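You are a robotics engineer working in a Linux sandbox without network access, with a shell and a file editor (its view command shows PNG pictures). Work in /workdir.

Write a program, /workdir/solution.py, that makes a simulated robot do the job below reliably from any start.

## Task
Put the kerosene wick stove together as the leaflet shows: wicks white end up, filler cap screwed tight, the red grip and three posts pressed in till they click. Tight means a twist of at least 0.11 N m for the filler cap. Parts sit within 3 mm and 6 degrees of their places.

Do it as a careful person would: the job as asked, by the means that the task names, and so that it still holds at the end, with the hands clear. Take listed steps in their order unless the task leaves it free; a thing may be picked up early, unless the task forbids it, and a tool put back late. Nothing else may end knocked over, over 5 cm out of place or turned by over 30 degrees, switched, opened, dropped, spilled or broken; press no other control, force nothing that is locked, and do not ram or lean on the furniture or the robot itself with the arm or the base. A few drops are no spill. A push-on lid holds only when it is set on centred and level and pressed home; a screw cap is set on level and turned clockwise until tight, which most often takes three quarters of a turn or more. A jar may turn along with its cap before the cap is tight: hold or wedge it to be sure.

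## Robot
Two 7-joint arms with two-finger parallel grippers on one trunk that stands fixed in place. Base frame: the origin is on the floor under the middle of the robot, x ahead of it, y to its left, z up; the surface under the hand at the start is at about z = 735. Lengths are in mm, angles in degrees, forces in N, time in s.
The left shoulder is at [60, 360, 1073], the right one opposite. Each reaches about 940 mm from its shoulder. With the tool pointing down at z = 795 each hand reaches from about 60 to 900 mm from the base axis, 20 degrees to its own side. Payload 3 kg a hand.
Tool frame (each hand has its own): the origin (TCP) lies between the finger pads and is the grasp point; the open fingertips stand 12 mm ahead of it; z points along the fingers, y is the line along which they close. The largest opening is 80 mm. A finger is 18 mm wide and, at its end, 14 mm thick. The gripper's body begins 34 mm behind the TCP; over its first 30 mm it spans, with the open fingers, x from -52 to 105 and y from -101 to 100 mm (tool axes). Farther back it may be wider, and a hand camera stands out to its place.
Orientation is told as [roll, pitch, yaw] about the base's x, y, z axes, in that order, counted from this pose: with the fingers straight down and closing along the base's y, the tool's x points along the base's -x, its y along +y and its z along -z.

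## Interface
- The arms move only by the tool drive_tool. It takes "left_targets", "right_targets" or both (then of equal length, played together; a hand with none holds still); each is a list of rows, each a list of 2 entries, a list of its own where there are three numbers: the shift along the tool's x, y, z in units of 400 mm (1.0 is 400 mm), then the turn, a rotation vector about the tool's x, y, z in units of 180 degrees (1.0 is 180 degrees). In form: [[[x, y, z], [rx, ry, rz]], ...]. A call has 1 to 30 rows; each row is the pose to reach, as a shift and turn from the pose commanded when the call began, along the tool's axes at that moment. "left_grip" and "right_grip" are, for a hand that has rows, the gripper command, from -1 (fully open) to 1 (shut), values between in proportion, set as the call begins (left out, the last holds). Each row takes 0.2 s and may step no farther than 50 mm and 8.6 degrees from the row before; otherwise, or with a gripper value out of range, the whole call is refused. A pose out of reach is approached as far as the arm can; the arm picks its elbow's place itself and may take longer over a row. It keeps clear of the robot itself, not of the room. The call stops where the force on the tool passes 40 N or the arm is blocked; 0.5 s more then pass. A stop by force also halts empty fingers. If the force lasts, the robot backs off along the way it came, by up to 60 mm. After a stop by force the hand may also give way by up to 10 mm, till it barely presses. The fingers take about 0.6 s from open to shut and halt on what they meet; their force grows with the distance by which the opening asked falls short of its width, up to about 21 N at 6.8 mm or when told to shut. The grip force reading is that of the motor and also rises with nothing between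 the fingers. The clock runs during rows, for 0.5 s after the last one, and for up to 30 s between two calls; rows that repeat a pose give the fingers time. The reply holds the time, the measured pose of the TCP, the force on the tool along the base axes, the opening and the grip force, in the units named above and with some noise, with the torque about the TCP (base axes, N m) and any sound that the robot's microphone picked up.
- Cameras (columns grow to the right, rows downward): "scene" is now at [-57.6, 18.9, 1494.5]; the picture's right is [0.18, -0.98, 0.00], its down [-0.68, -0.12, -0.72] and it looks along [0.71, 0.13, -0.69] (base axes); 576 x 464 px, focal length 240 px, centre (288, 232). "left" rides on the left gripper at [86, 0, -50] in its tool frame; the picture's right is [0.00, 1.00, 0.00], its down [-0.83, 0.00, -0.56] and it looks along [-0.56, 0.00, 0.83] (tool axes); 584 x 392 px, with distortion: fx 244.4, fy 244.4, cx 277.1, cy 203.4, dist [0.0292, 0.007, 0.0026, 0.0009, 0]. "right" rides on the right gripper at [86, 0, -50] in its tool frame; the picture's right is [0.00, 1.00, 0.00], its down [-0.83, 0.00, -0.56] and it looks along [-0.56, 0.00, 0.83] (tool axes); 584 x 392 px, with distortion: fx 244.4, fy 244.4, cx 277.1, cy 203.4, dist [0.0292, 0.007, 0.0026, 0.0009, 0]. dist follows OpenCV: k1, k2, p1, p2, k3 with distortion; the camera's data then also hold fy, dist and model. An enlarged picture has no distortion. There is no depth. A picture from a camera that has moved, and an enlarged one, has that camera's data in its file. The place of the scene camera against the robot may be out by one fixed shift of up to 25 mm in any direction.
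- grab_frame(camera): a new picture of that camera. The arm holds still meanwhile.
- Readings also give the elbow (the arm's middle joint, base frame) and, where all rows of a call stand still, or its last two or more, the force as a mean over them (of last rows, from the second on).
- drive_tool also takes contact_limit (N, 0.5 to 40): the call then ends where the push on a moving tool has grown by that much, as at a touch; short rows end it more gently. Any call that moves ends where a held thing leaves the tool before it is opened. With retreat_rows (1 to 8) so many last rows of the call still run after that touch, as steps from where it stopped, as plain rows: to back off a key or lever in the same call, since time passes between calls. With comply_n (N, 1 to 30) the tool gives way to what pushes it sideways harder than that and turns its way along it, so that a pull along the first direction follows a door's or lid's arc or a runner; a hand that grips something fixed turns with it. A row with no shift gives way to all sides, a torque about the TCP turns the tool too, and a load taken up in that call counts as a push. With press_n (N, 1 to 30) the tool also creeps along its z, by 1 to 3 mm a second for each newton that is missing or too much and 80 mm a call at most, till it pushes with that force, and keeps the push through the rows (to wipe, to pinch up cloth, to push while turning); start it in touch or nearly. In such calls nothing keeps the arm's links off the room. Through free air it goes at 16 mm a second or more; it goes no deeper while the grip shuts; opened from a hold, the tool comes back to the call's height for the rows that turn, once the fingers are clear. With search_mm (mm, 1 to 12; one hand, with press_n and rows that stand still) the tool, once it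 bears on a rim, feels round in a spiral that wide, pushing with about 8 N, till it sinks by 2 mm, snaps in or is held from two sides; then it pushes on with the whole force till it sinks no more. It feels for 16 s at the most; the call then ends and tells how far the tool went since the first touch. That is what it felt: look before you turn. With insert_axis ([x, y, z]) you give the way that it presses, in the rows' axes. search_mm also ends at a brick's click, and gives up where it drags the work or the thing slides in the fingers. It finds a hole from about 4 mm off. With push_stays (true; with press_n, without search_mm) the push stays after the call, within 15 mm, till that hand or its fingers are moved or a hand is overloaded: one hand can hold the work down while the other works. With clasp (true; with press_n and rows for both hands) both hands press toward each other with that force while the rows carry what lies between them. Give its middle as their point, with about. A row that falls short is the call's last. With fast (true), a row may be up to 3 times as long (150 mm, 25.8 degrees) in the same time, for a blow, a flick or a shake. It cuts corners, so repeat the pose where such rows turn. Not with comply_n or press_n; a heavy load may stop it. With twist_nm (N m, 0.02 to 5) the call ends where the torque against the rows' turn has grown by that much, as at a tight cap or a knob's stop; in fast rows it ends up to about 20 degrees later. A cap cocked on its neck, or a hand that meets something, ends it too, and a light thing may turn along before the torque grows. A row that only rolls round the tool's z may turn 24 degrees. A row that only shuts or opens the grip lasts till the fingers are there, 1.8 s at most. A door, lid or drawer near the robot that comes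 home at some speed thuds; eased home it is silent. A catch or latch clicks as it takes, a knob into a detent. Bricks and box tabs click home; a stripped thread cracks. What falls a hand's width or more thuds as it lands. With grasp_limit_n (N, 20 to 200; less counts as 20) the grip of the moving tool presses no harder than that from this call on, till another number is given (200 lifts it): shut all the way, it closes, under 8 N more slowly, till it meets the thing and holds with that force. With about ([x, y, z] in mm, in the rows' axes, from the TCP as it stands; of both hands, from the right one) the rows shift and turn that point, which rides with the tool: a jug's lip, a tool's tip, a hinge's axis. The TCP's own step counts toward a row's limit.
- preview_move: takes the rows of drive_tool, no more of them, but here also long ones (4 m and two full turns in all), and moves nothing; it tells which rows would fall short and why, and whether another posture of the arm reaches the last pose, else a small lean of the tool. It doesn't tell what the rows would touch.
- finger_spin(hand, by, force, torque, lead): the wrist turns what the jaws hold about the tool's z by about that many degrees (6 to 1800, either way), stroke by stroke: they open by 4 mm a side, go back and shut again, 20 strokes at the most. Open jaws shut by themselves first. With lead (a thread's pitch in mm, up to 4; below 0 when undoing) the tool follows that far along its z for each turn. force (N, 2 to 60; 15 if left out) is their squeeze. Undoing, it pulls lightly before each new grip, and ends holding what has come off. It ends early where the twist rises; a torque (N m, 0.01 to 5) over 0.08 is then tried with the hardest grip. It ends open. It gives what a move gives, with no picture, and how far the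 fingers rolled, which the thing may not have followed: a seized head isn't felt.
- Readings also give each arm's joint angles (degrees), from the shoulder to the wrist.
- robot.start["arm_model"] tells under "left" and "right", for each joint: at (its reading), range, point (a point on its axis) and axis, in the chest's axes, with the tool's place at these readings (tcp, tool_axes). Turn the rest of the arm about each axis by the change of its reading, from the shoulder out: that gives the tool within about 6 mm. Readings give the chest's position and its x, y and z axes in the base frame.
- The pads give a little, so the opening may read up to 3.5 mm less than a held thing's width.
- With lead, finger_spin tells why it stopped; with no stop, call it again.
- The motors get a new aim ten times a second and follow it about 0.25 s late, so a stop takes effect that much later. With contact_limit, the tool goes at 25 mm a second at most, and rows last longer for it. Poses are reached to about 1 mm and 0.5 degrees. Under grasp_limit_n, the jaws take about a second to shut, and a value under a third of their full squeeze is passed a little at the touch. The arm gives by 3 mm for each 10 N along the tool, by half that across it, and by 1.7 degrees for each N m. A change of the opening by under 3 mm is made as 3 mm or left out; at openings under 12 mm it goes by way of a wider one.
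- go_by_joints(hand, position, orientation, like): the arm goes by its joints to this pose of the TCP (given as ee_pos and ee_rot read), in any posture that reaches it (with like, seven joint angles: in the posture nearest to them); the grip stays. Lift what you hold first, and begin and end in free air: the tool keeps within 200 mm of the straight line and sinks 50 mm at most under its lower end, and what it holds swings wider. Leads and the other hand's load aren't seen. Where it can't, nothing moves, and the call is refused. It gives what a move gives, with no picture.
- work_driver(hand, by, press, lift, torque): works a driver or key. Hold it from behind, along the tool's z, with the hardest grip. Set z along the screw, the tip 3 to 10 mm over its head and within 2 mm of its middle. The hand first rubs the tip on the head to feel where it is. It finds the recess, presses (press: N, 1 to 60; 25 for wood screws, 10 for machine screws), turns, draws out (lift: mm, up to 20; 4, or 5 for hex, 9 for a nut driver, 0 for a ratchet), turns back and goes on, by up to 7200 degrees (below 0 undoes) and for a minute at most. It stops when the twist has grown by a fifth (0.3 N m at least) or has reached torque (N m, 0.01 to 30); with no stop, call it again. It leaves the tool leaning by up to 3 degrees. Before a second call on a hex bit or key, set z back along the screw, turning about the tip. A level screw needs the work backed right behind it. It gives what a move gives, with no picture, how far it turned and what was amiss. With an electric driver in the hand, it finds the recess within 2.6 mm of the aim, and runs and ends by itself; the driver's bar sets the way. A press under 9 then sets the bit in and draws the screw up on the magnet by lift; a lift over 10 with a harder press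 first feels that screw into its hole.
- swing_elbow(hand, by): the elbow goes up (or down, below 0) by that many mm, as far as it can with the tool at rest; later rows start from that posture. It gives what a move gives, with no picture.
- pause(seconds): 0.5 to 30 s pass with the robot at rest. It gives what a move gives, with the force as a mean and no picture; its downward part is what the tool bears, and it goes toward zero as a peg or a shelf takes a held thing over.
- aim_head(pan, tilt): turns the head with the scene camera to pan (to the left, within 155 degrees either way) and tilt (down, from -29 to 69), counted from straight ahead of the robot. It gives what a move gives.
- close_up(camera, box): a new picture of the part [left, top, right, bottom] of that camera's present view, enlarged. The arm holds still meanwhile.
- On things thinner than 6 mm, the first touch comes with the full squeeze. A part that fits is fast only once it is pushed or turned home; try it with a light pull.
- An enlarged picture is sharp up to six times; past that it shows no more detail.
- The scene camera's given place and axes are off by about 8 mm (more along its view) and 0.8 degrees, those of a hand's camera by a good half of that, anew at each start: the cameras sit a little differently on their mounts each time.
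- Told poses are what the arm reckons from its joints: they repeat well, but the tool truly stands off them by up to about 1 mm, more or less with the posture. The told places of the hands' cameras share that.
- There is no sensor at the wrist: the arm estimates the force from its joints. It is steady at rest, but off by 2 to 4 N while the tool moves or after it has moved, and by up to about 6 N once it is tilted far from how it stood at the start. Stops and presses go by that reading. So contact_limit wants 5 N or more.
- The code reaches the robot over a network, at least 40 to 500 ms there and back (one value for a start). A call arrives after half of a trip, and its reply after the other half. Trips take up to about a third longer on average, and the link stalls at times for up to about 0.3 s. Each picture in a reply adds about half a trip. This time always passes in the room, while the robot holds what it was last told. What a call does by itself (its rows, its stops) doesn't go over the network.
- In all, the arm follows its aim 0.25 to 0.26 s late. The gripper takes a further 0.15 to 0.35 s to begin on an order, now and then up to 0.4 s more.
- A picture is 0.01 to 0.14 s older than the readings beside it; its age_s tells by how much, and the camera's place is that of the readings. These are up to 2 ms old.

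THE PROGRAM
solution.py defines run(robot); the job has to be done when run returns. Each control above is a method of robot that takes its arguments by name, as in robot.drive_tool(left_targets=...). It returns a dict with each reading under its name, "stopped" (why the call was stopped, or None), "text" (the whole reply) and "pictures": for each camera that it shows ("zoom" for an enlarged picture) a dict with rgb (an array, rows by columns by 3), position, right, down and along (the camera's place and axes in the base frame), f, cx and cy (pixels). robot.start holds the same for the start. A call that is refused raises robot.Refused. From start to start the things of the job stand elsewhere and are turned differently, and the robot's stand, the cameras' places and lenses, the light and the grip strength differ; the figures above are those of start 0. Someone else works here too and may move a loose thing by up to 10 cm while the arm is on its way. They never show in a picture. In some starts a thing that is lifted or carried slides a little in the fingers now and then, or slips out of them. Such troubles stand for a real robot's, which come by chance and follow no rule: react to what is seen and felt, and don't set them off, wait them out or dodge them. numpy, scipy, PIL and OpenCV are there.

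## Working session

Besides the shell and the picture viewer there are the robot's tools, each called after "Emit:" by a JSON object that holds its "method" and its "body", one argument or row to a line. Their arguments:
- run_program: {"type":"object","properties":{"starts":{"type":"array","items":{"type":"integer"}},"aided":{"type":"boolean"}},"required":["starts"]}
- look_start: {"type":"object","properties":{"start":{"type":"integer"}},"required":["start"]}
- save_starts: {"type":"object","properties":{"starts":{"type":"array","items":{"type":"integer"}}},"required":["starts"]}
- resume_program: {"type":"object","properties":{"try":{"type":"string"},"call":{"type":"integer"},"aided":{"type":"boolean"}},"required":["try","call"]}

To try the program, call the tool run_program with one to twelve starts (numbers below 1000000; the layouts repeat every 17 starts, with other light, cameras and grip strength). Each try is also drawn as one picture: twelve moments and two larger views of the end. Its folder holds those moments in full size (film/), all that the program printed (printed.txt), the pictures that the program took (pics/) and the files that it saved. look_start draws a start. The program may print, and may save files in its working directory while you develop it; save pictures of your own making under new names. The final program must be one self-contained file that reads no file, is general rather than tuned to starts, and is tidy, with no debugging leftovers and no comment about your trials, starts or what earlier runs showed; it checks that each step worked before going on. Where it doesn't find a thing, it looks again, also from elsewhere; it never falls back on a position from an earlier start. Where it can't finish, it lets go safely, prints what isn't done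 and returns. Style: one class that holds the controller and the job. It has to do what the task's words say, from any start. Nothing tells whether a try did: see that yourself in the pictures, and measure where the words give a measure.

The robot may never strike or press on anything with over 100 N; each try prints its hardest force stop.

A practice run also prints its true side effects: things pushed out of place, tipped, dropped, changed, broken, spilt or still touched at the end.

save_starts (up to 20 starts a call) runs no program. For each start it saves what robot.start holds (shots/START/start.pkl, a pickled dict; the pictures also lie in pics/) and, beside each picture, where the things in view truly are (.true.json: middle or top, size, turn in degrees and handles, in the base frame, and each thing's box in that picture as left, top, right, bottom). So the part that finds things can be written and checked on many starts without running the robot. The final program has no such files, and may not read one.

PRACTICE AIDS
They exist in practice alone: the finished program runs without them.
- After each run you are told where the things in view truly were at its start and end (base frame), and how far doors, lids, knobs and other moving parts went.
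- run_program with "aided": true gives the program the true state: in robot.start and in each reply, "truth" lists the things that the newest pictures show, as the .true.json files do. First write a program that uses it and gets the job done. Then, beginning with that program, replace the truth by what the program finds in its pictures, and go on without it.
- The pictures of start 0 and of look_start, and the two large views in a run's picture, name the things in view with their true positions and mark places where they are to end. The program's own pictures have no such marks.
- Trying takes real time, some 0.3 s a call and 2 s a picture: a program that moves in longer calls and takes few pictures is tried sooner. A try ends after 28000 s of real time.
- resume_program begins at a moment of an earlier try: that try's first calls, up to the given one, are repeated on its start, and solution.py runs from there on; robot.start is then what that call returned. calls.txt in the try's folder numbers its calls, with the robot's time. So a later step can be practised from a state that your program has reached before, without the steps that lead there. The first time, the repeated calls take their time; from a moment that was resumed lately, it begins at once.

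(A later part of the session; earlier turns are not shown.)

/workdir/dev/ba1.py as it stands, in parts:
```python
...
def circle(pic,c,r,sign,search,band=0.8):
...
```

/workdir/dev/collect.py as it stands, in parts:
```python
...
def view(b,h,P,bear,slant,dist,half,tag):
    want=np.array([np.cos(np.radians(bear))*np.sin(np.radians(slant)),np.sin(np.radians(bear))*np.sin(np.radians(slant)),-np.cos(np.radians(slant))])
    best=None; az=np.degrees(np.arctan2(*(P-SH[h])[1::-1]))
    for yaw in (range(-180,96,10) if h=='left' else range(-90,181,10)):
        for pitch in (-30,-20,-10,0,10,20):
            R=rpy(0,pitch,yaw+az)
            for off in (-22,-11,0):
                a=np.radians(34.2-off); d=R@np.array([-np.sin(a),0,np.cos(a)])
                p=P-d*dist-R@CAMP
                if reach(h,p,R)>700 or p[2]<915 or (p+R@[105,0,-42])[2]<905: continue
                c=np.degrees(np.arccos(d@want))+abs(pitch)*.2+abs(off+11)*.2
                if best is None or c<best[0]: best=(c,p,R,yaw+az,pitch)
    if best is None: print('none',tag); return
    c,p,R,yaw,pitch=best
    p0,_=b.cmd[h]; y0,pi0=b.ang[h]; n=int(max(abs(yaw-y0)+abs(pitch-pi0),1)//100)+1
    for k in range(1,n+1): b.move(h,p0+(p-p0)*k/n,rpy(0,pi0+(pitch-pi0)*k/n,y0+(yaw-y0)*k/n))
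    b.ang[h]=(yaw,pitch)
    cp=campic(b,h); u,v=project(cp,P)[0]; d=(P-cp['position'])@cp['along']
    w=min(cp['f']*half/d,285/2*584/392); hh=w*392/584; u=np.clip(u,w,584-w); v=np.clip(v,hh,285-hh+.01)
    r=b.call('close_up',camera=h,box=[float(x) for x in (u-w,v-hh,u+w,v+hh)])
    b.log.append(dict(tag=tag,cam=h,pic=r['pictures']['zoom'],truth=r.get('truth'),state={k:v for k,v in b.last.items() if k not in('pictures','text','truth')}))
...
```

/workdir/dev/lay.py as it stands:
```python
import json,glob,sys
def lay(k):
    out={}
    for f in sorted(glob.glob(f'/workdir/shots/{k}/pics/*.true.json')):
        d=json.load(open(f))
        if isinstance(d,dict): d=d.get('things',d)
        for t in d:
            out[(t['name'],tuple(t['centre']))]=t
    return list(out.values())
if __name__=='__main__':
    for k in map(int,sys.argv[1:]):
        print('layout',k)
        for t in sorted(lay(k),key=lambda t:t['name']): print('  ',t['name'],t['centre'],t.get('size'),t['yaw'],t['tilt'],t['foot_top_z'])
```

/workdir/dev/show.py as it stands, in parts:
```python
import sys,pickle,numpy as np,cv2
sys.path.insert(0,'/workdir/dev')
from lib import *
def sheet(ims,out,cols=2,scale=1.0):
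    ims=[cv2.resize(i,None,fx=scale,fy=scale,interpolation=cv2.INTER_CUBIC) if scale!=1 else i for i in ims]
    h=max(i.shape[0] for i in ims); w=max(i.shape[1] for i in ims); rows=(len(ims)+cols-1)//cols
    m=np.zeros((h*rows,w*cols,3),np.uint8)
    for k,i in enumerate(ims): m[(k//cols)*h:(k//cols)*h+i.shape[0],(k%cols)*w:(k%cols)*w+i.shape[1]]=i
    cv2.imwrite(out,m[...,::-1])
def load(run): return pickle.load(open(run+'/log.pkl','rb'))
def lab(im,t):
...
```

View /workdir/tmp/a.png

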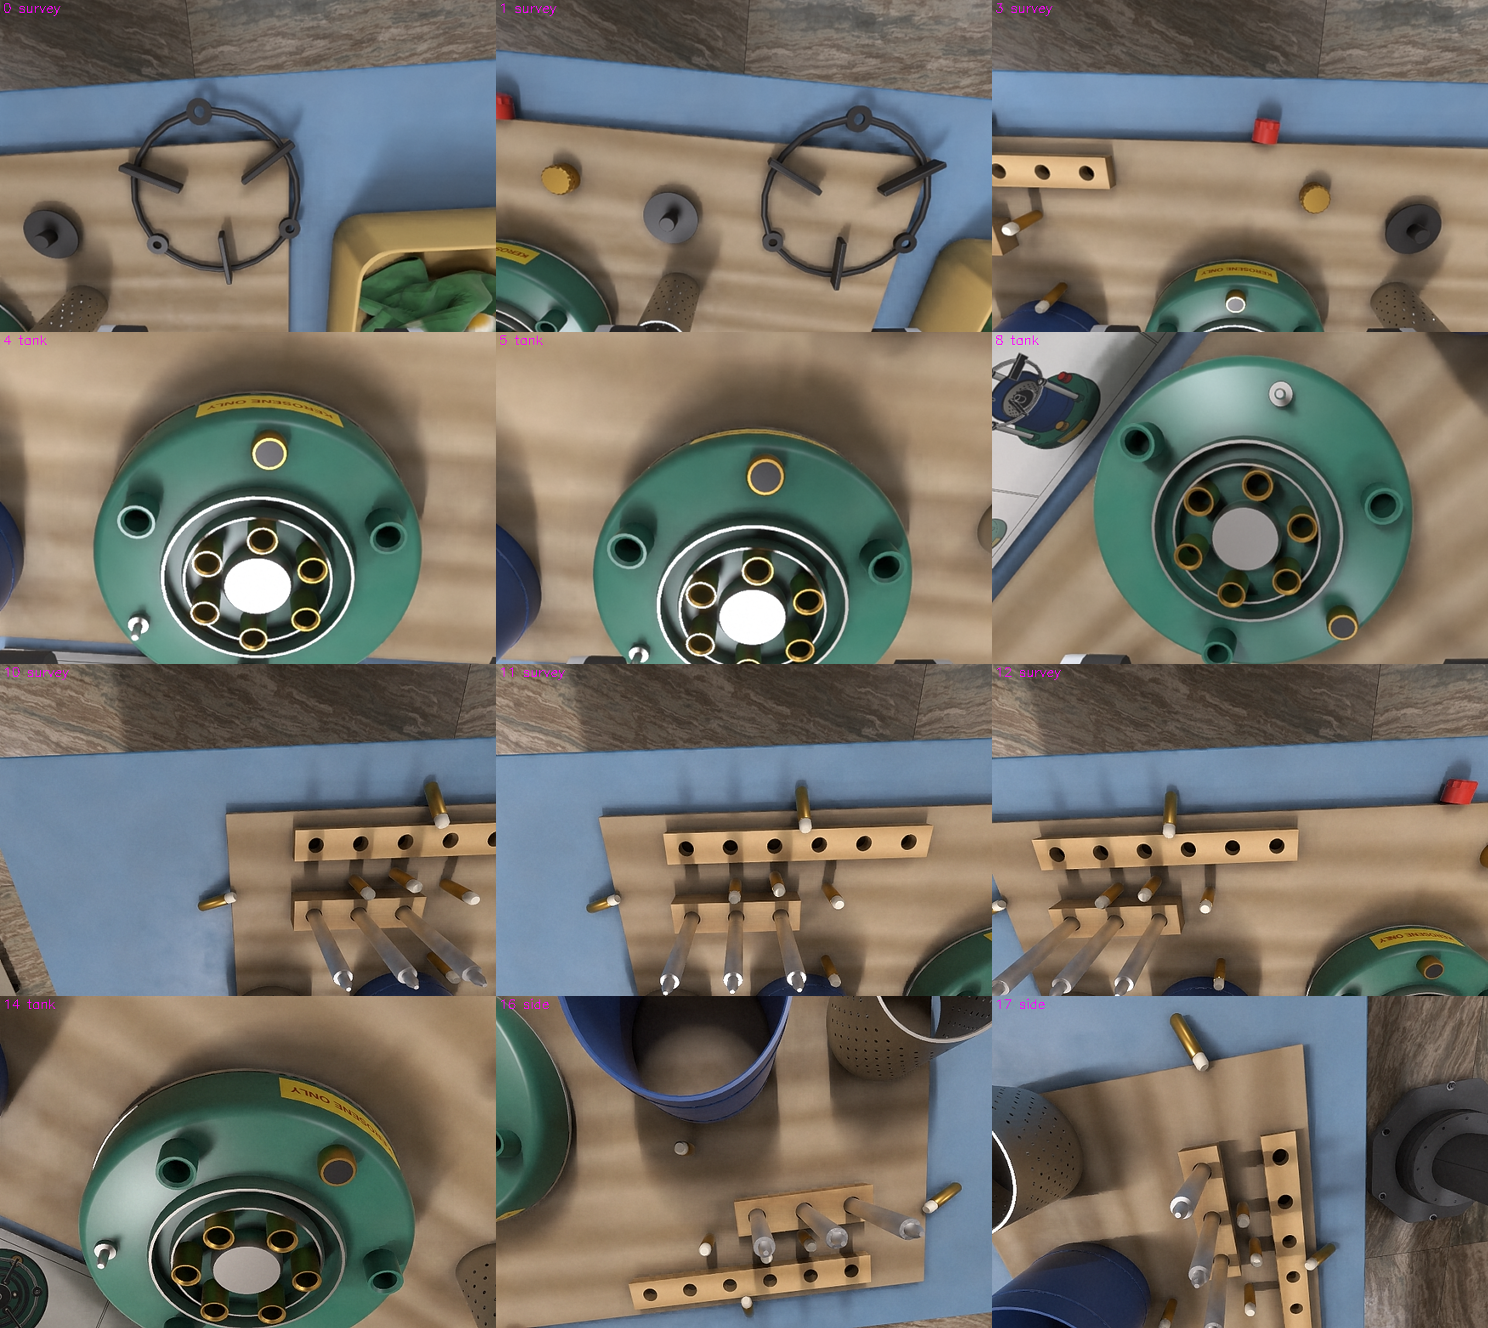

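```bash
cd /workdir; cat > src/a_geo.py <<'E'
"""Puts the kerosene wick stove together with two arms and their hand cameras.

Lengths are in mm and angles in degrees. A pose is a 4 x 4 matrix, or a stack of them. A part's
own frame lies in the middle of its underside, with z pointing up when the part is in its place.
"""
from types import SimpleNamespace

import cv2
import numpy as np
from scipy.spatial.transform import Rotation

X, Y, Z = np.eye(3)
TABLE, BOARD = 735.0, 747.0


# ---------------------------------------------------------------------------------- poses

def motion(offset=(0, 0, 0), rotation=(0, 0, 0)):
    """The poses with these offsets and rotation vectors."""
    offset, rotation = np.broadcast_arrays(np.asarray(offset, float), np.asarray(rotation, float))
    pose = np.tile(np.eye(4), offset.shape[:-1] + (1, 1))
    matrices = Rotation.from_rotvec(np.radians(rotation).reshape(-1, 3)).as_matrix()
    pose[..., :3, :3] = matrices.reshape(offset.shape[:-1] + (3, 3))
    pose[..., :3, 3] = offset
    return pose


def turn(axis, angles):
    return motion(rotation=np.multiply.outer(angles, axis))


def rise(heights):
    return motion(np.multiply.outer(heights, Z))


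def spot(pose):
    return pose[..., :3, 3]


def axis_of(pose):
    return pose[..., :3, 2]


def rotation_of(pose):
    return np.degrees(Rotation.from_matrix(pose[..., :3, :3]).as_rotvec())


def carry(pose, points):
    """Points given in the frame of a pose, told in the frame that the pose is given in."""
    return points @ np.swapaxes(pose[..., :3, :3], -1, -2) + pose[..., None, :3, 3]


def length(vectors):
    return np.linalg.norm(vectors, axis=-1)


def unit(vectors):
    return vectors / np.maximum(length(vectors), 1e-9)[..., None]


def angle(a, b):
    return np.degrees(np.arccos(np.clip(np.sum(unit(a) * unit(b), -1), -1, 1)))


def bearing(vectors):
    return np.degrees(np.arctan2(vectors[..., 1], vectors[..., 0]))


def polar(radius, angles, z=0.0):
    a = np.radians(angles)
    return np.stack(np.broadcast_arrays(radius * np.cos(a), radius * np.sin(a), z), -1)


def wrap(angles):
    return (angles + 180) % 360 - 180


def grid(*ranges):
    return np.stack(np.meshgrid(*ranges, indexing="ij"), -1).reshape(-1, len(ranges))


def spread(low, high, step):
    return np.linspace(low, high, int(np.ceil((high - low) / step)) + 1)


def box(low, high, step=2.0):
    """Points on the faces of a box."""
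    points = grid(*(spread(a, b, step) for a, b in zip(low, high)))
    return points[(np.isclose(points, low) | np.isclose(points, high)).any(1)]


def inverse(pose):
    return np.linalg.inv(pose)
E
cat > src/b_shapes.py <<'E'


# --------------------------------------------------------------------------------- shapes

def tube(radius, low, high, edges="", bore=0.0, at=(0, 0, 0)):
    """An upright cylinder. Edges that show: t(op), b(ottom), s(ides), h(ole in the top)."""
    return SimpleNamespace(radius=radius, low=low, high=high, edges=edges, bore=bore,
                           at=np.array(at, float))


def shape(tubes, paint=(), bars=()):
    """What a part looks like and the room that it takes.

    Each edge point has a centre on its tube's axis, a radius, the way from the centre (zero for a
    side, which depends on the eye) and the way that its end face looks (1 up, -1 down, 2 a hole).
    """
    rows, skin = [], list(bars)
    for t in tubes:
        for mark, radius, z, face in (("t", t.radius, t.high, 1), ("b", t.radius, t.low, -1),
                                      ("h", t.bore, t.high, 2)):
            if mark in t.edges:
                ways = polar(1, np.linspace(0, 360, int(min(10 + radius, 56)), endpoint=False))
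                rows += [[*(t.at + z * Z), radius, *way[:2], face] for way in ways]
        if "s" in t.edges:
            count = int(np.clip((t.high - t.low) / 4, 2, 14))
            heights = t.low + (np.arange(count) + 0.5) * (t.high - t.low) / count
            rows += [[*(t.at + z * Z), t.radius * side, 0, 0, 0] for z in heights for side in (1, -1)]
        around = spread(0, 360, 100 / t.radius)
        skin += [t.at + polar(t.radius, around, z) for z in spread(t.low, t.high, 2.0)]
        skin += [t.at + polar(r, around, z) for r in spread(t.bore, t.radius, 1.5)
                 for z in (t.low, t.high)]
    rows, skin = np.array(rows, np.float32), np.vstack(skin)
    return SimpleNamespace(
        tubes=tubes, centres=rows[:, :3], radii=rows[:, 3], ways=rows[:, 4:6], faces=rows[:, 6],
        paint=[(colour, np.reshape(points, (-1, 3))) for colour, points in paint], skin=skin,
        hull=skin[np.unique(np.round(skin / 7), axis=0, return_index=True)[1]],
        height=skin[:, 2].max(), radius=length(skin[:, :2]).max())


THIRDS, SIXTHS = np.arange(0, 360, 120), np.arange(0, 360, 60)
NECK, SPINDLE = polar(87, 180), polar(87, -60)
SHAPES = {
    "tank": shape(
        [tube(106, 0, 42), tube(98, 42, 49), tube(20.5, 49, 64, "t"),
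         tube(47.0, 49, 58, "th", 45.3), tube(60.4, 49, 60, "th", 58.3),
         tube(9.4, 49, 62, "th", 7.5, NECK), tube(6.5, 49, 53, "t", 0, SPINDLE),
         tube(2.5, 53, 66, "", 0, SPINDLE)]
        + [tube(8.9, 49, 70, "th", 6.7, at) for at in polar(36, SIXTHS)]
        + [tube(10.8, 49, 68, "th", 7.8, at) for at in polar(84, THIRDS)]),
    "rack": shape(
        [tube(7, 24, 25, "t", at=(-140, -150 - 40 * k, 0)) for k in range(6)]),
    "wick": shape([tube(6, 0, 36, "bst"), tube(5.5, 36, 46, "st")]),
    "cap": shape([tube(14.5, 0, 17.5, "bst")]),
    "grip": shape([tube(12, 0, 19.5, "bst")]),
    "narrow sleeve": shape([tube(25, 0, 84, "bsth", 22)]),
    "wide sleeve": shape([tube(51.5, 0, 90, "bsth", 48.5)]),
    "drum": shape([tube(65.5, 0, 108, "bsth", 61.5)]),
    "spreader": shape([tube(21, 0, 6), tube(28.5, 6, 9, "t"), tube(8, 9, 27, "st")]),
    "post": shape([tube(7, 0, 120, "st"), tube(4, 120, 130, "s"), tube(2, 130, 134)]),
    "pan support": shape([tube(87.5, 0.5, 4, "th", 80.5)]
                         + [tube(11.5, 0, 8, "th", 4.7, at) for at in polar(84, THIRDS)]),
}
E
cat > src/c_vision.py <<'E'


# --------------------------------------------------------------------------------- vision

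def outline(form, eyes, every=1):
    """For each eye (in the part's frame): edge points, their tangents, and which face the eye."""
    centres, radii, faces = form.centres[::every], form.radii[::every], form.faces[::every]
    to_eye = eyes[:, None, :].astype(np.float32) - centres
    x, y, z = np.moveaxis(to_eye, -1, 0)
    away = np.hypot(x, y) + 1e-6
    cos = np.minimum(np.abs(radii) / away, 1)
    sin = np.sqrt(1 - cos * cos) * np.sign(radii)
    side = faces == 0
    wx = np.where(side, (cos * x - sin * y) / away, form.ways[::every, 0])
    wy = np.where(side, (cos * y + sin * x) / away, form.ways[::every, 1])
    points = centres + np.stack([wx, wy, 0 * wx], -1) * np.abs(radii)[:, None]
    tangents = np.stack([-wy * ~side, wx * ~side, side + 0 * wx], -1)
    flank = (wx * x + wy * y > radii) & (faces != 2)
    return points, tangents, np.where(side, cos < 0.5, flank | (z * faces > 0))


def blocked(form, points, eye):
    """Which points the form hides from the eye; all in the form's frame."""
    ray, hidden = eye - points, np.zeros(len(points), bool)
    climb = np.where(np.abs(ray[:, 2]) < 1e-6, 1e-6, ray[:, 2])
    flat = ray[:, :2]
    for t in form.tubes:
        ends = np.clip((np.array([[t.low + 0.2], [t.high - 0.2]]) - points[:, 2]) / climb, 0, 1)
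        first, last = ends.min(0), ends.max(0)
        start = points[:, :2] - t.at[:2]
        nearest = np.clip(-np.sum(start * flat, 1) / (np.sum(flat * flat, 1) + 1e-9), first, last)
        radii = length(start + np.stack([nearest, first, last])[..., None] * flat)
        hidden |= (last > first) & (radii[0] < t.radius - 0.2) & (radii.max(0) > t.bore + 0.2)
    return hidden


def pixels(view, points):
    """Where points, given in the camera's frame, show in its picture."""
    return points[..., :2] / np.maximum(points[..., 2:], 1) * view.focal + view.centre


def sample(image, places):
    """Values of an image at places (any shape x 2); zero outside of it."""
    flat = places.reshape(-1, 2).astype(np.float32)
    rows = np.pad(flat, ((0, -len(flat) % 1024 or 1024), (0, 0))).reshape(-1, 1024, 2)
    values = cv2.remap(image, rows, None, cv2.INTER_LINEAR).reshape(-1, *image.shape[2:])
    return values[:len(flat)].reshape(places.shape[:-1] + image.shape[2:])


def edge_field(image):
    """Per pixel, the doubled direction of the edge there; its length goes from 0 to 1."""
    gx, gy = (cv2.Sobel(image, -1, *d) / 8 for d in ((1, 0), (0, 1)))
    xx, yy, xy = ((a * b).mean(2) for a, b in ((gx, gx), (gy, gy), (gx, gy)))
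    return np.dstack([yy - xx, -2 * xy]) / (xx + yy + 3.5 ** 2)[..., None]


def support(form, poses, view, field, every=1):
    """For each pose: the sum of the field along the part's edges, and the points that count."""
    local = (inverse(view.camera) @ poses).astype(np.float32)
    eyes = -np.einsum("nij,ni->nj", local[:, :3, :3], spot(local))
    points, tangents, facing = outline(form, eyes, every)
    points = carry(local, points)
    tangents = tangents @ np.swapaxes(local[:, :3, :3], 1, 2)
    tx, ty = (tangents[..., k] * points[..., 2] - points[..., k] * tangents[..., 2] for k in (0, 1))
    values = sample(field, pixels(view, points))
    along = (values[..., 0] * (tx * tx - ty * ty) + values[..., 1] * 2 * tx * ty)
    counts = values[..., 2] * facing
    return np.sum(along / (tx * tx + ty * ty + 1e-6) * counts, 1), np.sum(counts, 1)


def match(thing, view, others, reach):
    """Finds the picture's edges within reach (mm) of the thing's own.

    Gives the edge points in the thing's frame, their normals in the picture, where the edges lie
    along those, and how strong they are.
    """
    local = inverse(view.camera) @ thing.pose
    points, tangents, facing = (a[0] for a in outline(thing.form, spot(inverse(local))[None]))
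    places = pixels(view, carry(local, points))
    keep = facing & (sample(view.clear, places) > 0.99)
    for other in others:
        frame = inverse(other.pose)
        keep[keep] = ~blocked(other.form, carry(frame @ thing.pose, points[keep]),
                              spot(frame @ view.camera))
    points, places = points[keep], places[keep]
    along = unit(pixels(view, carry(local, points + 0.1 * tangents[keep])) - places)
    normals = along[:, ::-1] * (1, -1)
    span = np.maximum(reach * view.focal / carry(local, points)[:, 2], 1.5)
    steps = np.arange(-2 * int(span.max(initial=0) + 2), 2 * int(span.max(initial=0) + 2) + 1) / 2
    lines = places[:, None] + steps[:, None] * normals[:, None]
    profile = sum(sample(view.image, lines + k * along[:, None]) for k in (-1.5, 0, 1.5)) / 3
    slope = length(profile[:, 2:] - profile[:, :-2]) / 3 ** 0.5
    left, middle, right, steps = slope[:, :-2], slope[:, 1:-1], slope[:, 2:], steps[2:-2]
    strength = middle ** 2 / (middle ** 2 + 5.0 ** 2) * ((middle >= left) & (middle > right))
    strength *= np.abs(steps) <= span[:, None]
    best = np.argmax(strength * np.sqrt(middle) * np.exp(-(steps / span[:, None]) ** 2), 1)
    left, middle, right, strength = (a[np.arange(len(best)), best]
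                                     for a in (left, middle, right, strength))
    offsets = steps[best] + np.clip(0.25 * (right - left) / (2 * middle - left - right + 1e-6),
                                    -0.25, 0.25)
    return SimpleNamespace(points=points, normals=normals, strength=strength,
                           edges=np.sum(places * normals, 1) + offsets)


def misfit(found, thing, view):
    """How far (mm) the matched edges lie off, and how that changes with a small motion of the
    thing and of the camera, each in its own frame."""
    local = inverse(view.camera) @ thing.pose
    points = carry(local, found.points)
    errors = (np.sum(pixels(view, points) * found.normals, 1) - found.edges) * points[:, 2] / view.focal
    pull = np.c_[found.normals, -np.sum(found.normals * points[:, :2], 1) / points[:, 2]]
    own = pull @ local[:3, :3]
    return (errors, np.c_[own, np.radians(np.cross(found.points, own))],
            -np.c_[pull, np.radians(np.cross(points, pull))])
E
cat > dev/v0.py <<'E'
import sys,pickle,time; sys.path.insert(0,'/workdir/dev')
exec(''.join(open(f'/workdir/src/{n}.py').read() for n in ('a_geo','b_shapes','c_vision')))
from lay import lay
from show import sheet,lab
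np.set_printoptions(precision=2,suppress=True,linewidth=170)
def mkview(l):
    p=l['pic']; told=np.eye(4); told[:3]=np.c_[p['right'],p['down'],p['along'],p['position']]
    told[:3,:3]=Rotation.from_matrix(told[:3,:3]).as_matrix()
    image=cv2.GaussianBlur(p['rgb'].astype(np.float32),(0,0),0.7); clear=np.zeros(image.shape[:2],np.float32); clear[3:-3,3:-3]=1
    return SimpleNamespace(hand=l['cam'],tag=l['tag'],told=told,camera=told.copy(),focal=p['f'],centre=np.array([p['cx'],p['cy']],np.float32)-.5,image=image,clear=clear,field=edge_field(image),rgb=p['rgb'])
def soft(view,mm,depth):
    return np.dstack([cv2.GaussianBlur(view.field,(0,0),max(mm*view.focal/depth,.5)),view.clear])
def hunt(thing,view,span,step,yaws=(0,)):
    d=np.arange(-span,span+.01,step); g=grid(d,d,yaws); poses=motion(np.c_[g[:,:2],0*g[:,0]])@thing.pose@turn(Z,g[:,2])
    s,c=support(thing.form,poses,view,soft(view,step/2.5,length(spot(view.camera)-spot(thing.pose))))
    k=np.argmax(s/(c+10)); return poses[k],(s/(c+10))[k]
def adjust(things,views,slacks,reaches,mounts=None,first=None,others=None):
    n=len(things); hands=list(mounts or ()); sig=np.concatenate(list(slacks)+[[5,5,5,.5,.5,.5]]*len(hands)); total=np.zeros(len(sig))
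    for k,h in enumerate(hands): total[6*(n+k):6*(n+k)+6]=np.r_[spot(mounts[h]),rotation_of(mounts[h])]
    for it,reach in enumerate(reaches):
        found=[(i,v,match(t if it or first is None else SimpleNamespace(form=t.form,pose=first[j]),v,others or things,reach)) for i,t in enumerate(things) for j,v in enumerate(views)]
        for inner in range(4):
            A=np.diag(1/sig**2); b=total/sig**2
            for i,v,f in found:
                e,jt,jc=misfit(f,things[i],v); J=np.zeros((len(e),len(sig))); J[:,6*i:6*i+6]=jt
                if v.hand in hands: k=n+hands.index(v.hand); J[:,6*k:6*k+6]=jc
                sc=reach*.4 if (it or first is None or inner>1) else 50
                w=f.strength/(1+(e/sc)**2)/0.7**2
                A+=J.T@(J*w[:,None]); b+=J.T@(w*e)
            d=-np.linalg.solve(A,b); total+=d; d=d.reshape(-1,6)
            for t,s in zip(things,d): t.pose=t.pose@motion(s[:3],s[3:])
            for h,s in zip(hands,d[n:]): mounts[h]=mounts[h]@motion(s[:3],s[3:])
            for v in views:
                if v.hand in hands: v.camera=v.told@mounts[v.hand]
    return found
FLAT=np.array([20,20,.01,.01,.01,10.])
def board(k):
    post=max([t['centre'] for t in lay(k%17) if 'post' in t['name']],key=lambda c:c[1]); return np.array([post[0]+70,post[1]+265,BOARD])
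def calibrate(run,k):
    L=pickle.load(open(run+'/log.pkl','rb')); V=[mkview(l) for l in L]
    tank=SimpleNamespace(kind='tank',form=SHAPES['tank'],pose=motion(board(k)+[62.5,0,0]))
    mounts={'left':np.eye(4),'right':np.eye(4)}; tv=[v for v in V if v.tag=='tank']; first=[]
    for v in tv:
        p,s=hunt(tank,v,20,2); p,s=hunt(SimpleNamespace(form=tank.form,pose=p),v,2,.7,(-1,0,1))
        t=SimpleNamespace(form=tank.form,pose=p); adjust([t],[v],[[5,5,5,1,1,2]],(2,1.2,.8)); first.append(t.pose)
    found=adjust([tank],tv,[FLAT],(.8,1.2,.9,.8),mounts,first)
    for v in V: v.camera=v.told@mounts[v.hand]
    return V,tank,mounts,found
def draw(v,things,scale=1):
    im=cv2.resize(np.ascontiguousarray(v.rgb),None,fx=scale,fy=scale,interpolation=cv2.INTER_CUBIC)
    for t in things:
        f=match(t,v,things,1); uv=(pixels(v,carry(inverse(v.camera)@t.pose,f.points))+.5)*scale-.5
        for p,s in zip(uv,f.strength): cv2.circle(im,tuple(np.round(p*16).astype(int)),16,(255,0,255) if s>.5 else (0,255,255),-1,cv2.LINE_AA,4)
    return im
if __name__=='__main__':
    rows={}; form=SHAPES['tank']
    for k in range(12):
        t0=time.time(); V,tank,mounts,found=calibrate(f'runs/015_start{k}',k)
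        es=[]
        for i,v,f in found:
            e,jt,_=misfit(f,tank,v); es.append(np.median(abs(e[f.strength>.5])))
            pts=outline(form,np.zeros((1,3)))[0][0]
            for p,ee,j,s in zip(f.points,e,jt,f.strength):
                m=np.argmin(length(pts-p)); c=form.centres[m]; key=(round(float(length(c[:2]))),round(float(c[2]),1),round(float(form.radii[m]),1)); w=np.r_[form.ways[m],0]
                if s>.5: rows.setdefault(key,[]).append([j[:3]@w,j[2],j[:3]@unit(c*[1,1,0]),-ee])
        print(k,(spot(tank.pose)-board(k)),rotation_of(tank.pose)[2].round(2),*[np.r_[spot(m),rotation_of(m)] for m in mounts.values()],np.array(es),round(time.time()-t0,1))
        if k==3: sheet([draw(v,[tank],1.3) for v in V if v.tag=='tank'][1:5],'tmp/a.png',2)
    from scipy.optimize import least_squares
    for key,r in rows.items():
        r=np.array(r); s=least_squares(lambda x:np.r_[r[:,:3]@x-r[:,3],x*.01],np.zeros(3),loss='cauchy',f_scale=.2); print(key,len(r),'dr dz dR',s.x,np.median(abs(s.fun)).round(2))
E
python3 dev/v0.py
```

```text
0 [62.02 -0.85 -0.  ] -0.13 [ 0.72  0.5  -3.78  0.1   0.26  0.11] [-1.85  1.47 -1.87  0.21 -0.05  0.48] [0.31 0.24 0.25 0.26 0.32 0.29 0.27] 1.8
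1 [63.16 -0.26 -0.  ] 0.2 [ 3.21  2.6  -2.11  0.13  0.13 -0.06] [-2.43 15.28 -1.09  1.48 -0.45 -0.56] [0.32 0.33 0.28 0.24 0.35 0.33 0.37] 1.8
2 [62.42  0.11 -0.  ] 0.01 [-6.33 -0.44  3.08 -0.34  0.32  0.36] [ 3.06  1.32  3.49  0.09 -0.39 -0.03] [0.3  0.29 0.29 0.27 0.33 0.25 0.22] 1.8
3 [62.72  0.83  0.  ] 0.09 [ 5.16  5.35 -1.57  0.05  0.12 -0.22] [-3.21 -2.39  1.07 -0.27 -0.45  0.03] [0.3  0.25 0.3  0.23 0.24 0.22 0.2 ] 1.4
4 [61.55  0.17 -0.  ] -0.04 [-0.78  2.7   2.37  0.04  0.08 -0.2 ] [-0.96 -1.02  0.78  0.4  -0.09 -0.33] [0.26 0.27 0.22 0.22 0.31 0.23 0.18] 1.3
5 [62.07  0.74 -0.  ] -0.08 [-2.67 -1.52 -4.83 -0.73 -0.35  0.13] [-4.02  0.91 -9.76  1.    0.23  0.19] [0.46 0.37 0.36 0.4  0.4  0.23 0.23] 1.6
6 [61.21  1.21 -0.  ] -0.14 [-3.89 -0.52 -4.82 -0.33 -0.19 -0.46] [ 0.01 -4.86 -3.57  0.56  0.21 -0.02] [0.35 0.31 0.33 0.26 0.34 0.22 0.2 ] 1.6
7 [62.62  0.34  0.  ] 0.07 [ 2.73 -4.39 -1.26  0.05  0.62  0.18] [ 0.7   0.27 -3.48 -0.01  0.13 -0.21] [0.31 0.26 0.29 0.22 0.25 0.2 ] 1.5
8 [61.2   1.52 -0.  ] 0.16 [ 4.07  1.12 -4.94  0.19 -0.24  0.37] [-1.5   0.17 -0.62 -0.46 -0.45 -0.39] [0.35 0.33 0.41 0.34 0.36 0.28] 1.5
9 [61.68 -0.53 -0.  ] 0.04 [-0.4  -0.9   6.4  -0.   -0.54 -0.47] [-2.33 -6.27 -6.12 -0.25  0.3  -0.46] [0.29 0.23 0.23 0.21 0.39 0.21 0.19] 1.5
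10 [62.04 -0.62 -0.  ] -0.09 [-2.73  3.49  1.09 -0.2   0.28 -0.14] [-1.23 -1.77 -9.12  0.19 -0.22  0.53] [0.27 0.24 0.25 0.28 0.25 0.22 0.21] 1.4
11 [62.47 -0.14  0.  ] -0.06 [-5.41  0.84 -0.82 -0.06 -0.36  0.2 ] [-3.57  0.03 -4.28 -0.28  0.02 -0.14] [0.32 0.26 0.27 0.25 0.24 0.36 0.33] 1.6
(0, 64.0, 20.5) 2415 dr dz dR [-0.04  0.15  0.  ] 0.11
(0, 58.0, 47.0) 2168 dr dz dR [-0.36  0.33  0.  ] 0.31
(0, 58.0, 45.3) 2812 dr dz dR [0.22 0.59 0.  ] 0.32
(0, 60.0, 60.4) 3852 dr dz dR [-0.27  0.13  0.  ] 0.13
(0, 60.0, 58.3) 4334 dr dz dR [-0.2   0.01  0.  ] 0.16
(87, 62.0, 9.4) 1446 dr dz dR [-0.01  0.23  0.43] 0.16
(87, 62.0, 7.5) 1157 dr dz dR [0.29 0.33 0.42] 0.13
(87, 53.0, 6.5) 940 dr dz dR [0.08 0.55 0.47] 0.2
(36, 70.0, 8.9) 8623 dr dz dR [0.07 0.08 0.16] 0.15
(36, 70.0, 6.7) 6132 dr dz dR [0.59 0.19 0.07] 0.22
(84, 68.0, 10.8) 3488 dr dz dR [0.02 0.12 0.44] 0.17
(84, 68.0, 7.8) 2243 dr dz dR [ 0.34  0.13 -0.25] 0.31
```

View /workdir/tmp/a.png

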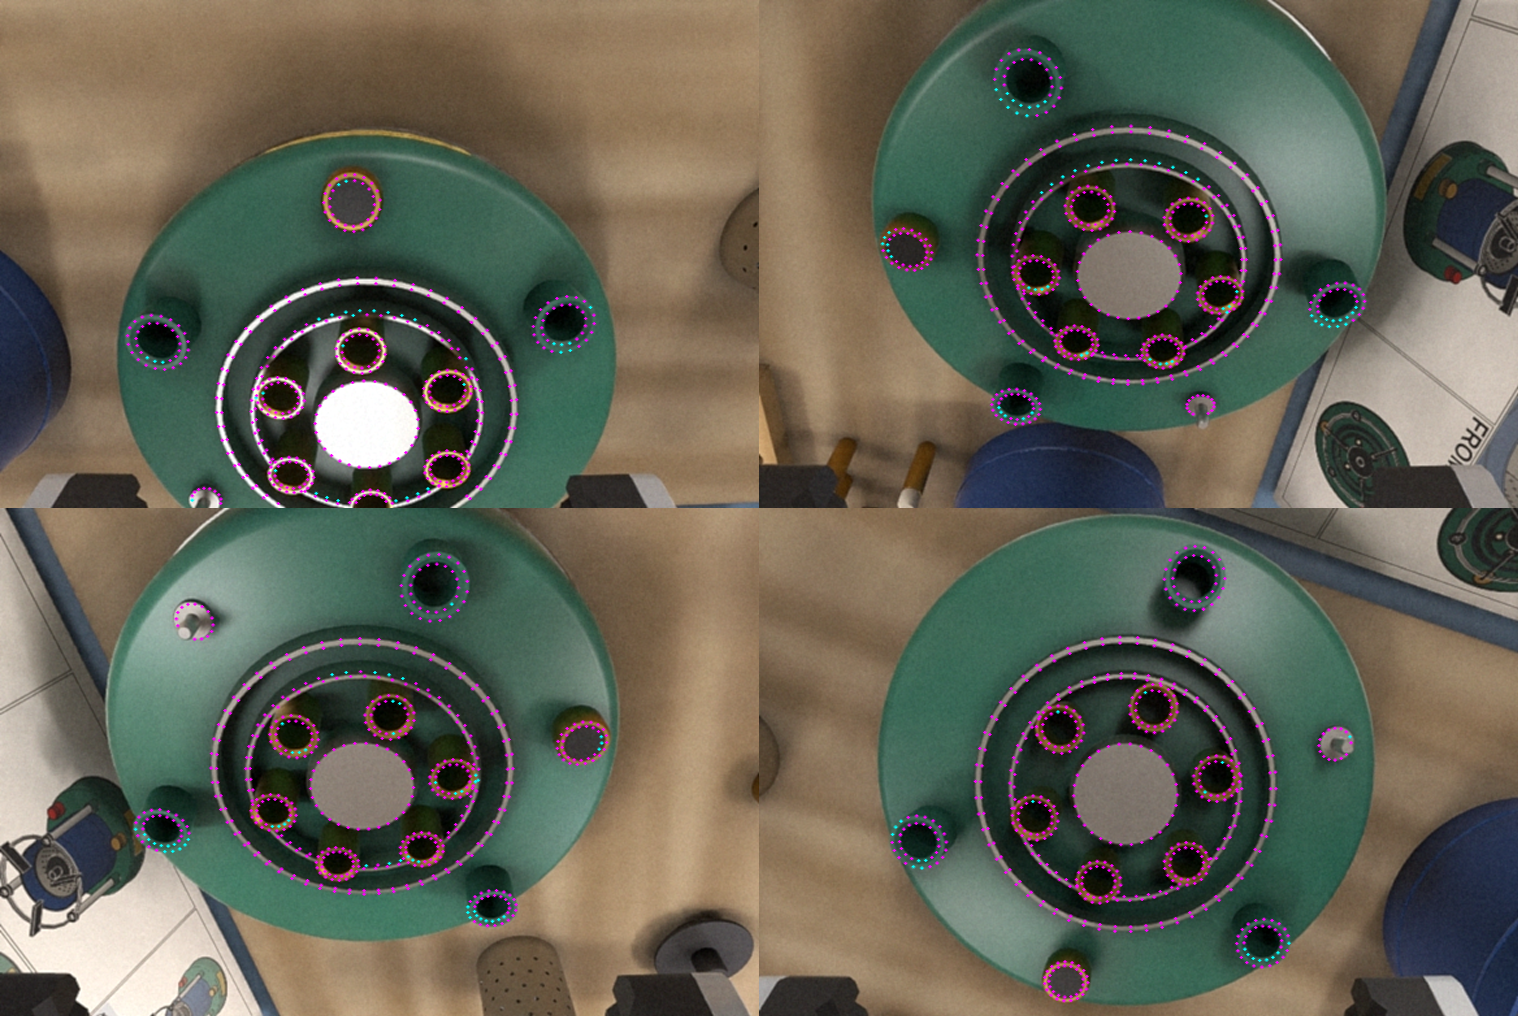

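```bash
cd /workdir; cat > dev/v1.py <<'E'
exec(open('/workdir/dev/v0.py').read().split("if __name__")[0])
from scipy.optimize import least_squares
# feature: R, angles, z, r_out, r_in
F={'boss':[0,[0],64,20.5,0],'r1':[0,[0],58.4,46.7,45.3],'r2':[0,[0],60.1,60.1,58.1],'neck':[87.4,[180],62.2,9.4,7.8],'col':[87.4,[-60],53.5,6.6,0],'w':[36.1,SIXTHS,70,9,7.3],'p':[84.2,THIRDS,68,10.8,8.1]}
def build():
    return shape([tube(106,0,42),tube(98,42,49),tube(2.5,53,66,"",0,SPINDLE)]+[tube(ro,49,z,'th' if ri else 't',ri,at) for R,A,z,ro,ri in F.values() for at in polar(R,np.array(A))])
S=[calibrate(f'runs/015_start{k}',k)[:3] for k in range(12)]
for it in range(6):
    form=build(); names=list(F); ng=4*len(names); Atot=np.eye(ng)*.01; btot=np.zeros(ng); res=[]
    pts=outline(form,np.zeros((1,3)))[0][0]
    owner=np.array([min(range(len(names)),key=lambda i:abs(F[names[i]][0]-length(c[:2]))+abs(F[names[i]][2]-c[2])) for c in form.centres])
    for V,tank,mounts in S:
        tank.form=form; tv=[v for v in V if v.tag=='tank' and v.hand=='left']; m={'left':mounts['left']}
        found=adjust([tank],tv,[FLAT],(.9,.8),m); mounts.update(m)
        n=ng+9; A=np.zeros((n,n)); b=np.zeros(n); sig=np.array([20,20,10,4.5,4.5,4.5,.4,.4,.4]); A[ng:,ng:]=np.diag(1/sig**2); b[ng+3:]=np.r_[spot(m['left']),rotation_of(m['left'])]/sig[3:]**2
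        for i,v,f in found:
            e,jt,jc=misfit(f,tank,v); idx=np.argmin(length(f.points[:,None]-pts),1); J=np.zeros((len(e),n)); o=owner[idx]; r=np.arange(len(e))
            J[r,4*o]=np.sum(jt[:,:3]*unit(form.centres[idx]*[1,1,0]),1); J[r,4*o+1]=jt[:,2]; J[r,4*o+2+(form.faces[idx]==2)]=np.sum(jt[:,:2]*form.ways[idx],1)
            J[:,ng:ng+3]=jt[:,[0,1,5]]; J[:,ng+3:]=jc; w=f.strength/(1+(e/.3)**2)/.5; A+=J.T@(J*w[:,None]); b+=J.T@(w*e); res.append(np.median(abs(e[f.strength>.5])))
        K=A[:ng,ng:]@np.linalg.inv(A[ng:,ng:]); Atot+=A[:ng,:ng]-K@A[ng:,:ng]; btot+=b[:ng]-K@b[ng:]
    Atot[4*5+1,4*5+1]+=1e5
    d=-np.linalg.solve(Atot,btot).reshape(-1,4)*1.3
    for nme,dd in zip(names,d):
        f=F[nme]; f[0]+=dd[0]; f[2]+=dd[1]; f[3]+=dd[2]; f[4]+=dd[3]
    print(it,np.mean(res).round(3),np.mean([np.r_[spot(m['left']),rotation_of(m['left'])] for _,_,m in S],0),{k:np.round([f[0],*f[2:]],2).tolist() for k,f in F.items()})
print(np.array([spot(t.pose)-board(k) for k,(_,t,_) in enumerate(S)]).T)
E
python3 dev/v1.py
```

```text
0 0.19 [-0.45  0.53 -0.78 -0.13 -0.01 -0.06] {'boss': [0.0, 63.99, 20.38, 0.0], 'r1': [0.0, 58.62, 46.41, 45.26], 'r2': [0.0, 59.99, 59.87, 57.82], 'neck': [87.16, 62.2, 9.37, 7.81], 'col': [87.18, 53.67, 6.66, 0.0], 'w': [36.04, 70.0, 8.96, 7.46], 'p': [84.03, 68.0, 10.79, 8.25]}
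1 0.141 [-0.34  0.44 -0.38 -0.14 -0.04 -0.07] {'boss': [0.0, 63.99, 20.36, 0.0], 'r1': [0.0, 58.79, 46.24, 45.29], 'r2': [0.0, 59.98, 59.81, 57.76], 'neck': [87.08, 62.17, 9.36, 7.8], 'col': [87.11, 53.74, 6.68, 0.0], 'w': [36.03, 70.0, 8.95, 7.49], 'p': [84.01, 68.07, 10.79, 8.55]}
2 0.137 [-0.32  0.4  -0.22 -0.16 -0.04 -0.07] {'boss': [0.0, 63.98, 20.36, 0.0], 'r1': [0.0, 58.87, 46.14, 45.3], 'r2': [0.0, 59.97, 59.81, 57.76], 'neck': [87.07, 62.16, 9.36, 7.8], 'col': [87.08, 53.77, 6.67, 0.0], 'w': [36.03, 70.0, 8.95, 7.5], 'p': [84.05, 68.11, 10.79, 8.84]}
3 0.13 [-0.32  0.41 -0.21 -0.16 -0.04 -0.07] {'boss': [0.0, 63.99, 20.36, 0.0], 'r1': [0.0, 58.86, 46.08, 45.32], 'r2': [0.0, 59.97, 59.81, 57.76], 'neck': [87.07, 62.15, 9.36, 7.8], 'col': [87.07, 53.78, 6.67, 0.0], 'w': [36.03, 70.0, 8.95, 7.5], 'p': [84.07, 68.09, 10.79, 8.94]}
4 0.126 [-0.32  0.41 -0.22 -0.15 -0.04 -0.06] {'boss': [0.0, 63.99, 20.36, 0.0], 'r1': [0.0, 58.81, 46.02, 45.35], 'r2': [0.0, 59.97, 59.81, 57.76], 'neck': [87.07, 62.15, 9.36, 7.8], 'col': [87.07, 53.78, 6.67, 0.0], 'w': [36.03, 70.0, 8.95, 7.5], 'p': [84.07, 68.08, 10.79, 8.96]}
5 0.125 [-0.32  0.41 -0.22 -0.15 -0.04 -0.06] {'boss': [0.0, 63.99, 20.36, 0.0], 'r1': [0.0, 58.74, 45.96, 45.39], 'r2': [0.0, 59.97, 59.81, 57.76], 'neck': [87.07, 62.16, 9.36, 7.8], 'col': [87.08, 53.79, 6.67, 0.0], 'w': [36.03, 70.0, 8.95, 7.5], 'p': [84.07, 68.07, 10.79, 8.96]}
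[[62.05 63.29 62.37 62.7  61.66 62.07 61.09 62.65 60.91 61.66 62.13 62.39]
 [-0.79 -0.35  0.14  0.85  0.16  0.99  1.27  0.35  1.05 -0.52 -0.62 -0.22]
 [-0.   -0.01 -0.    0.01  0.    0.    0.    0.01 -0.    0.    0.    0.  ]]
```

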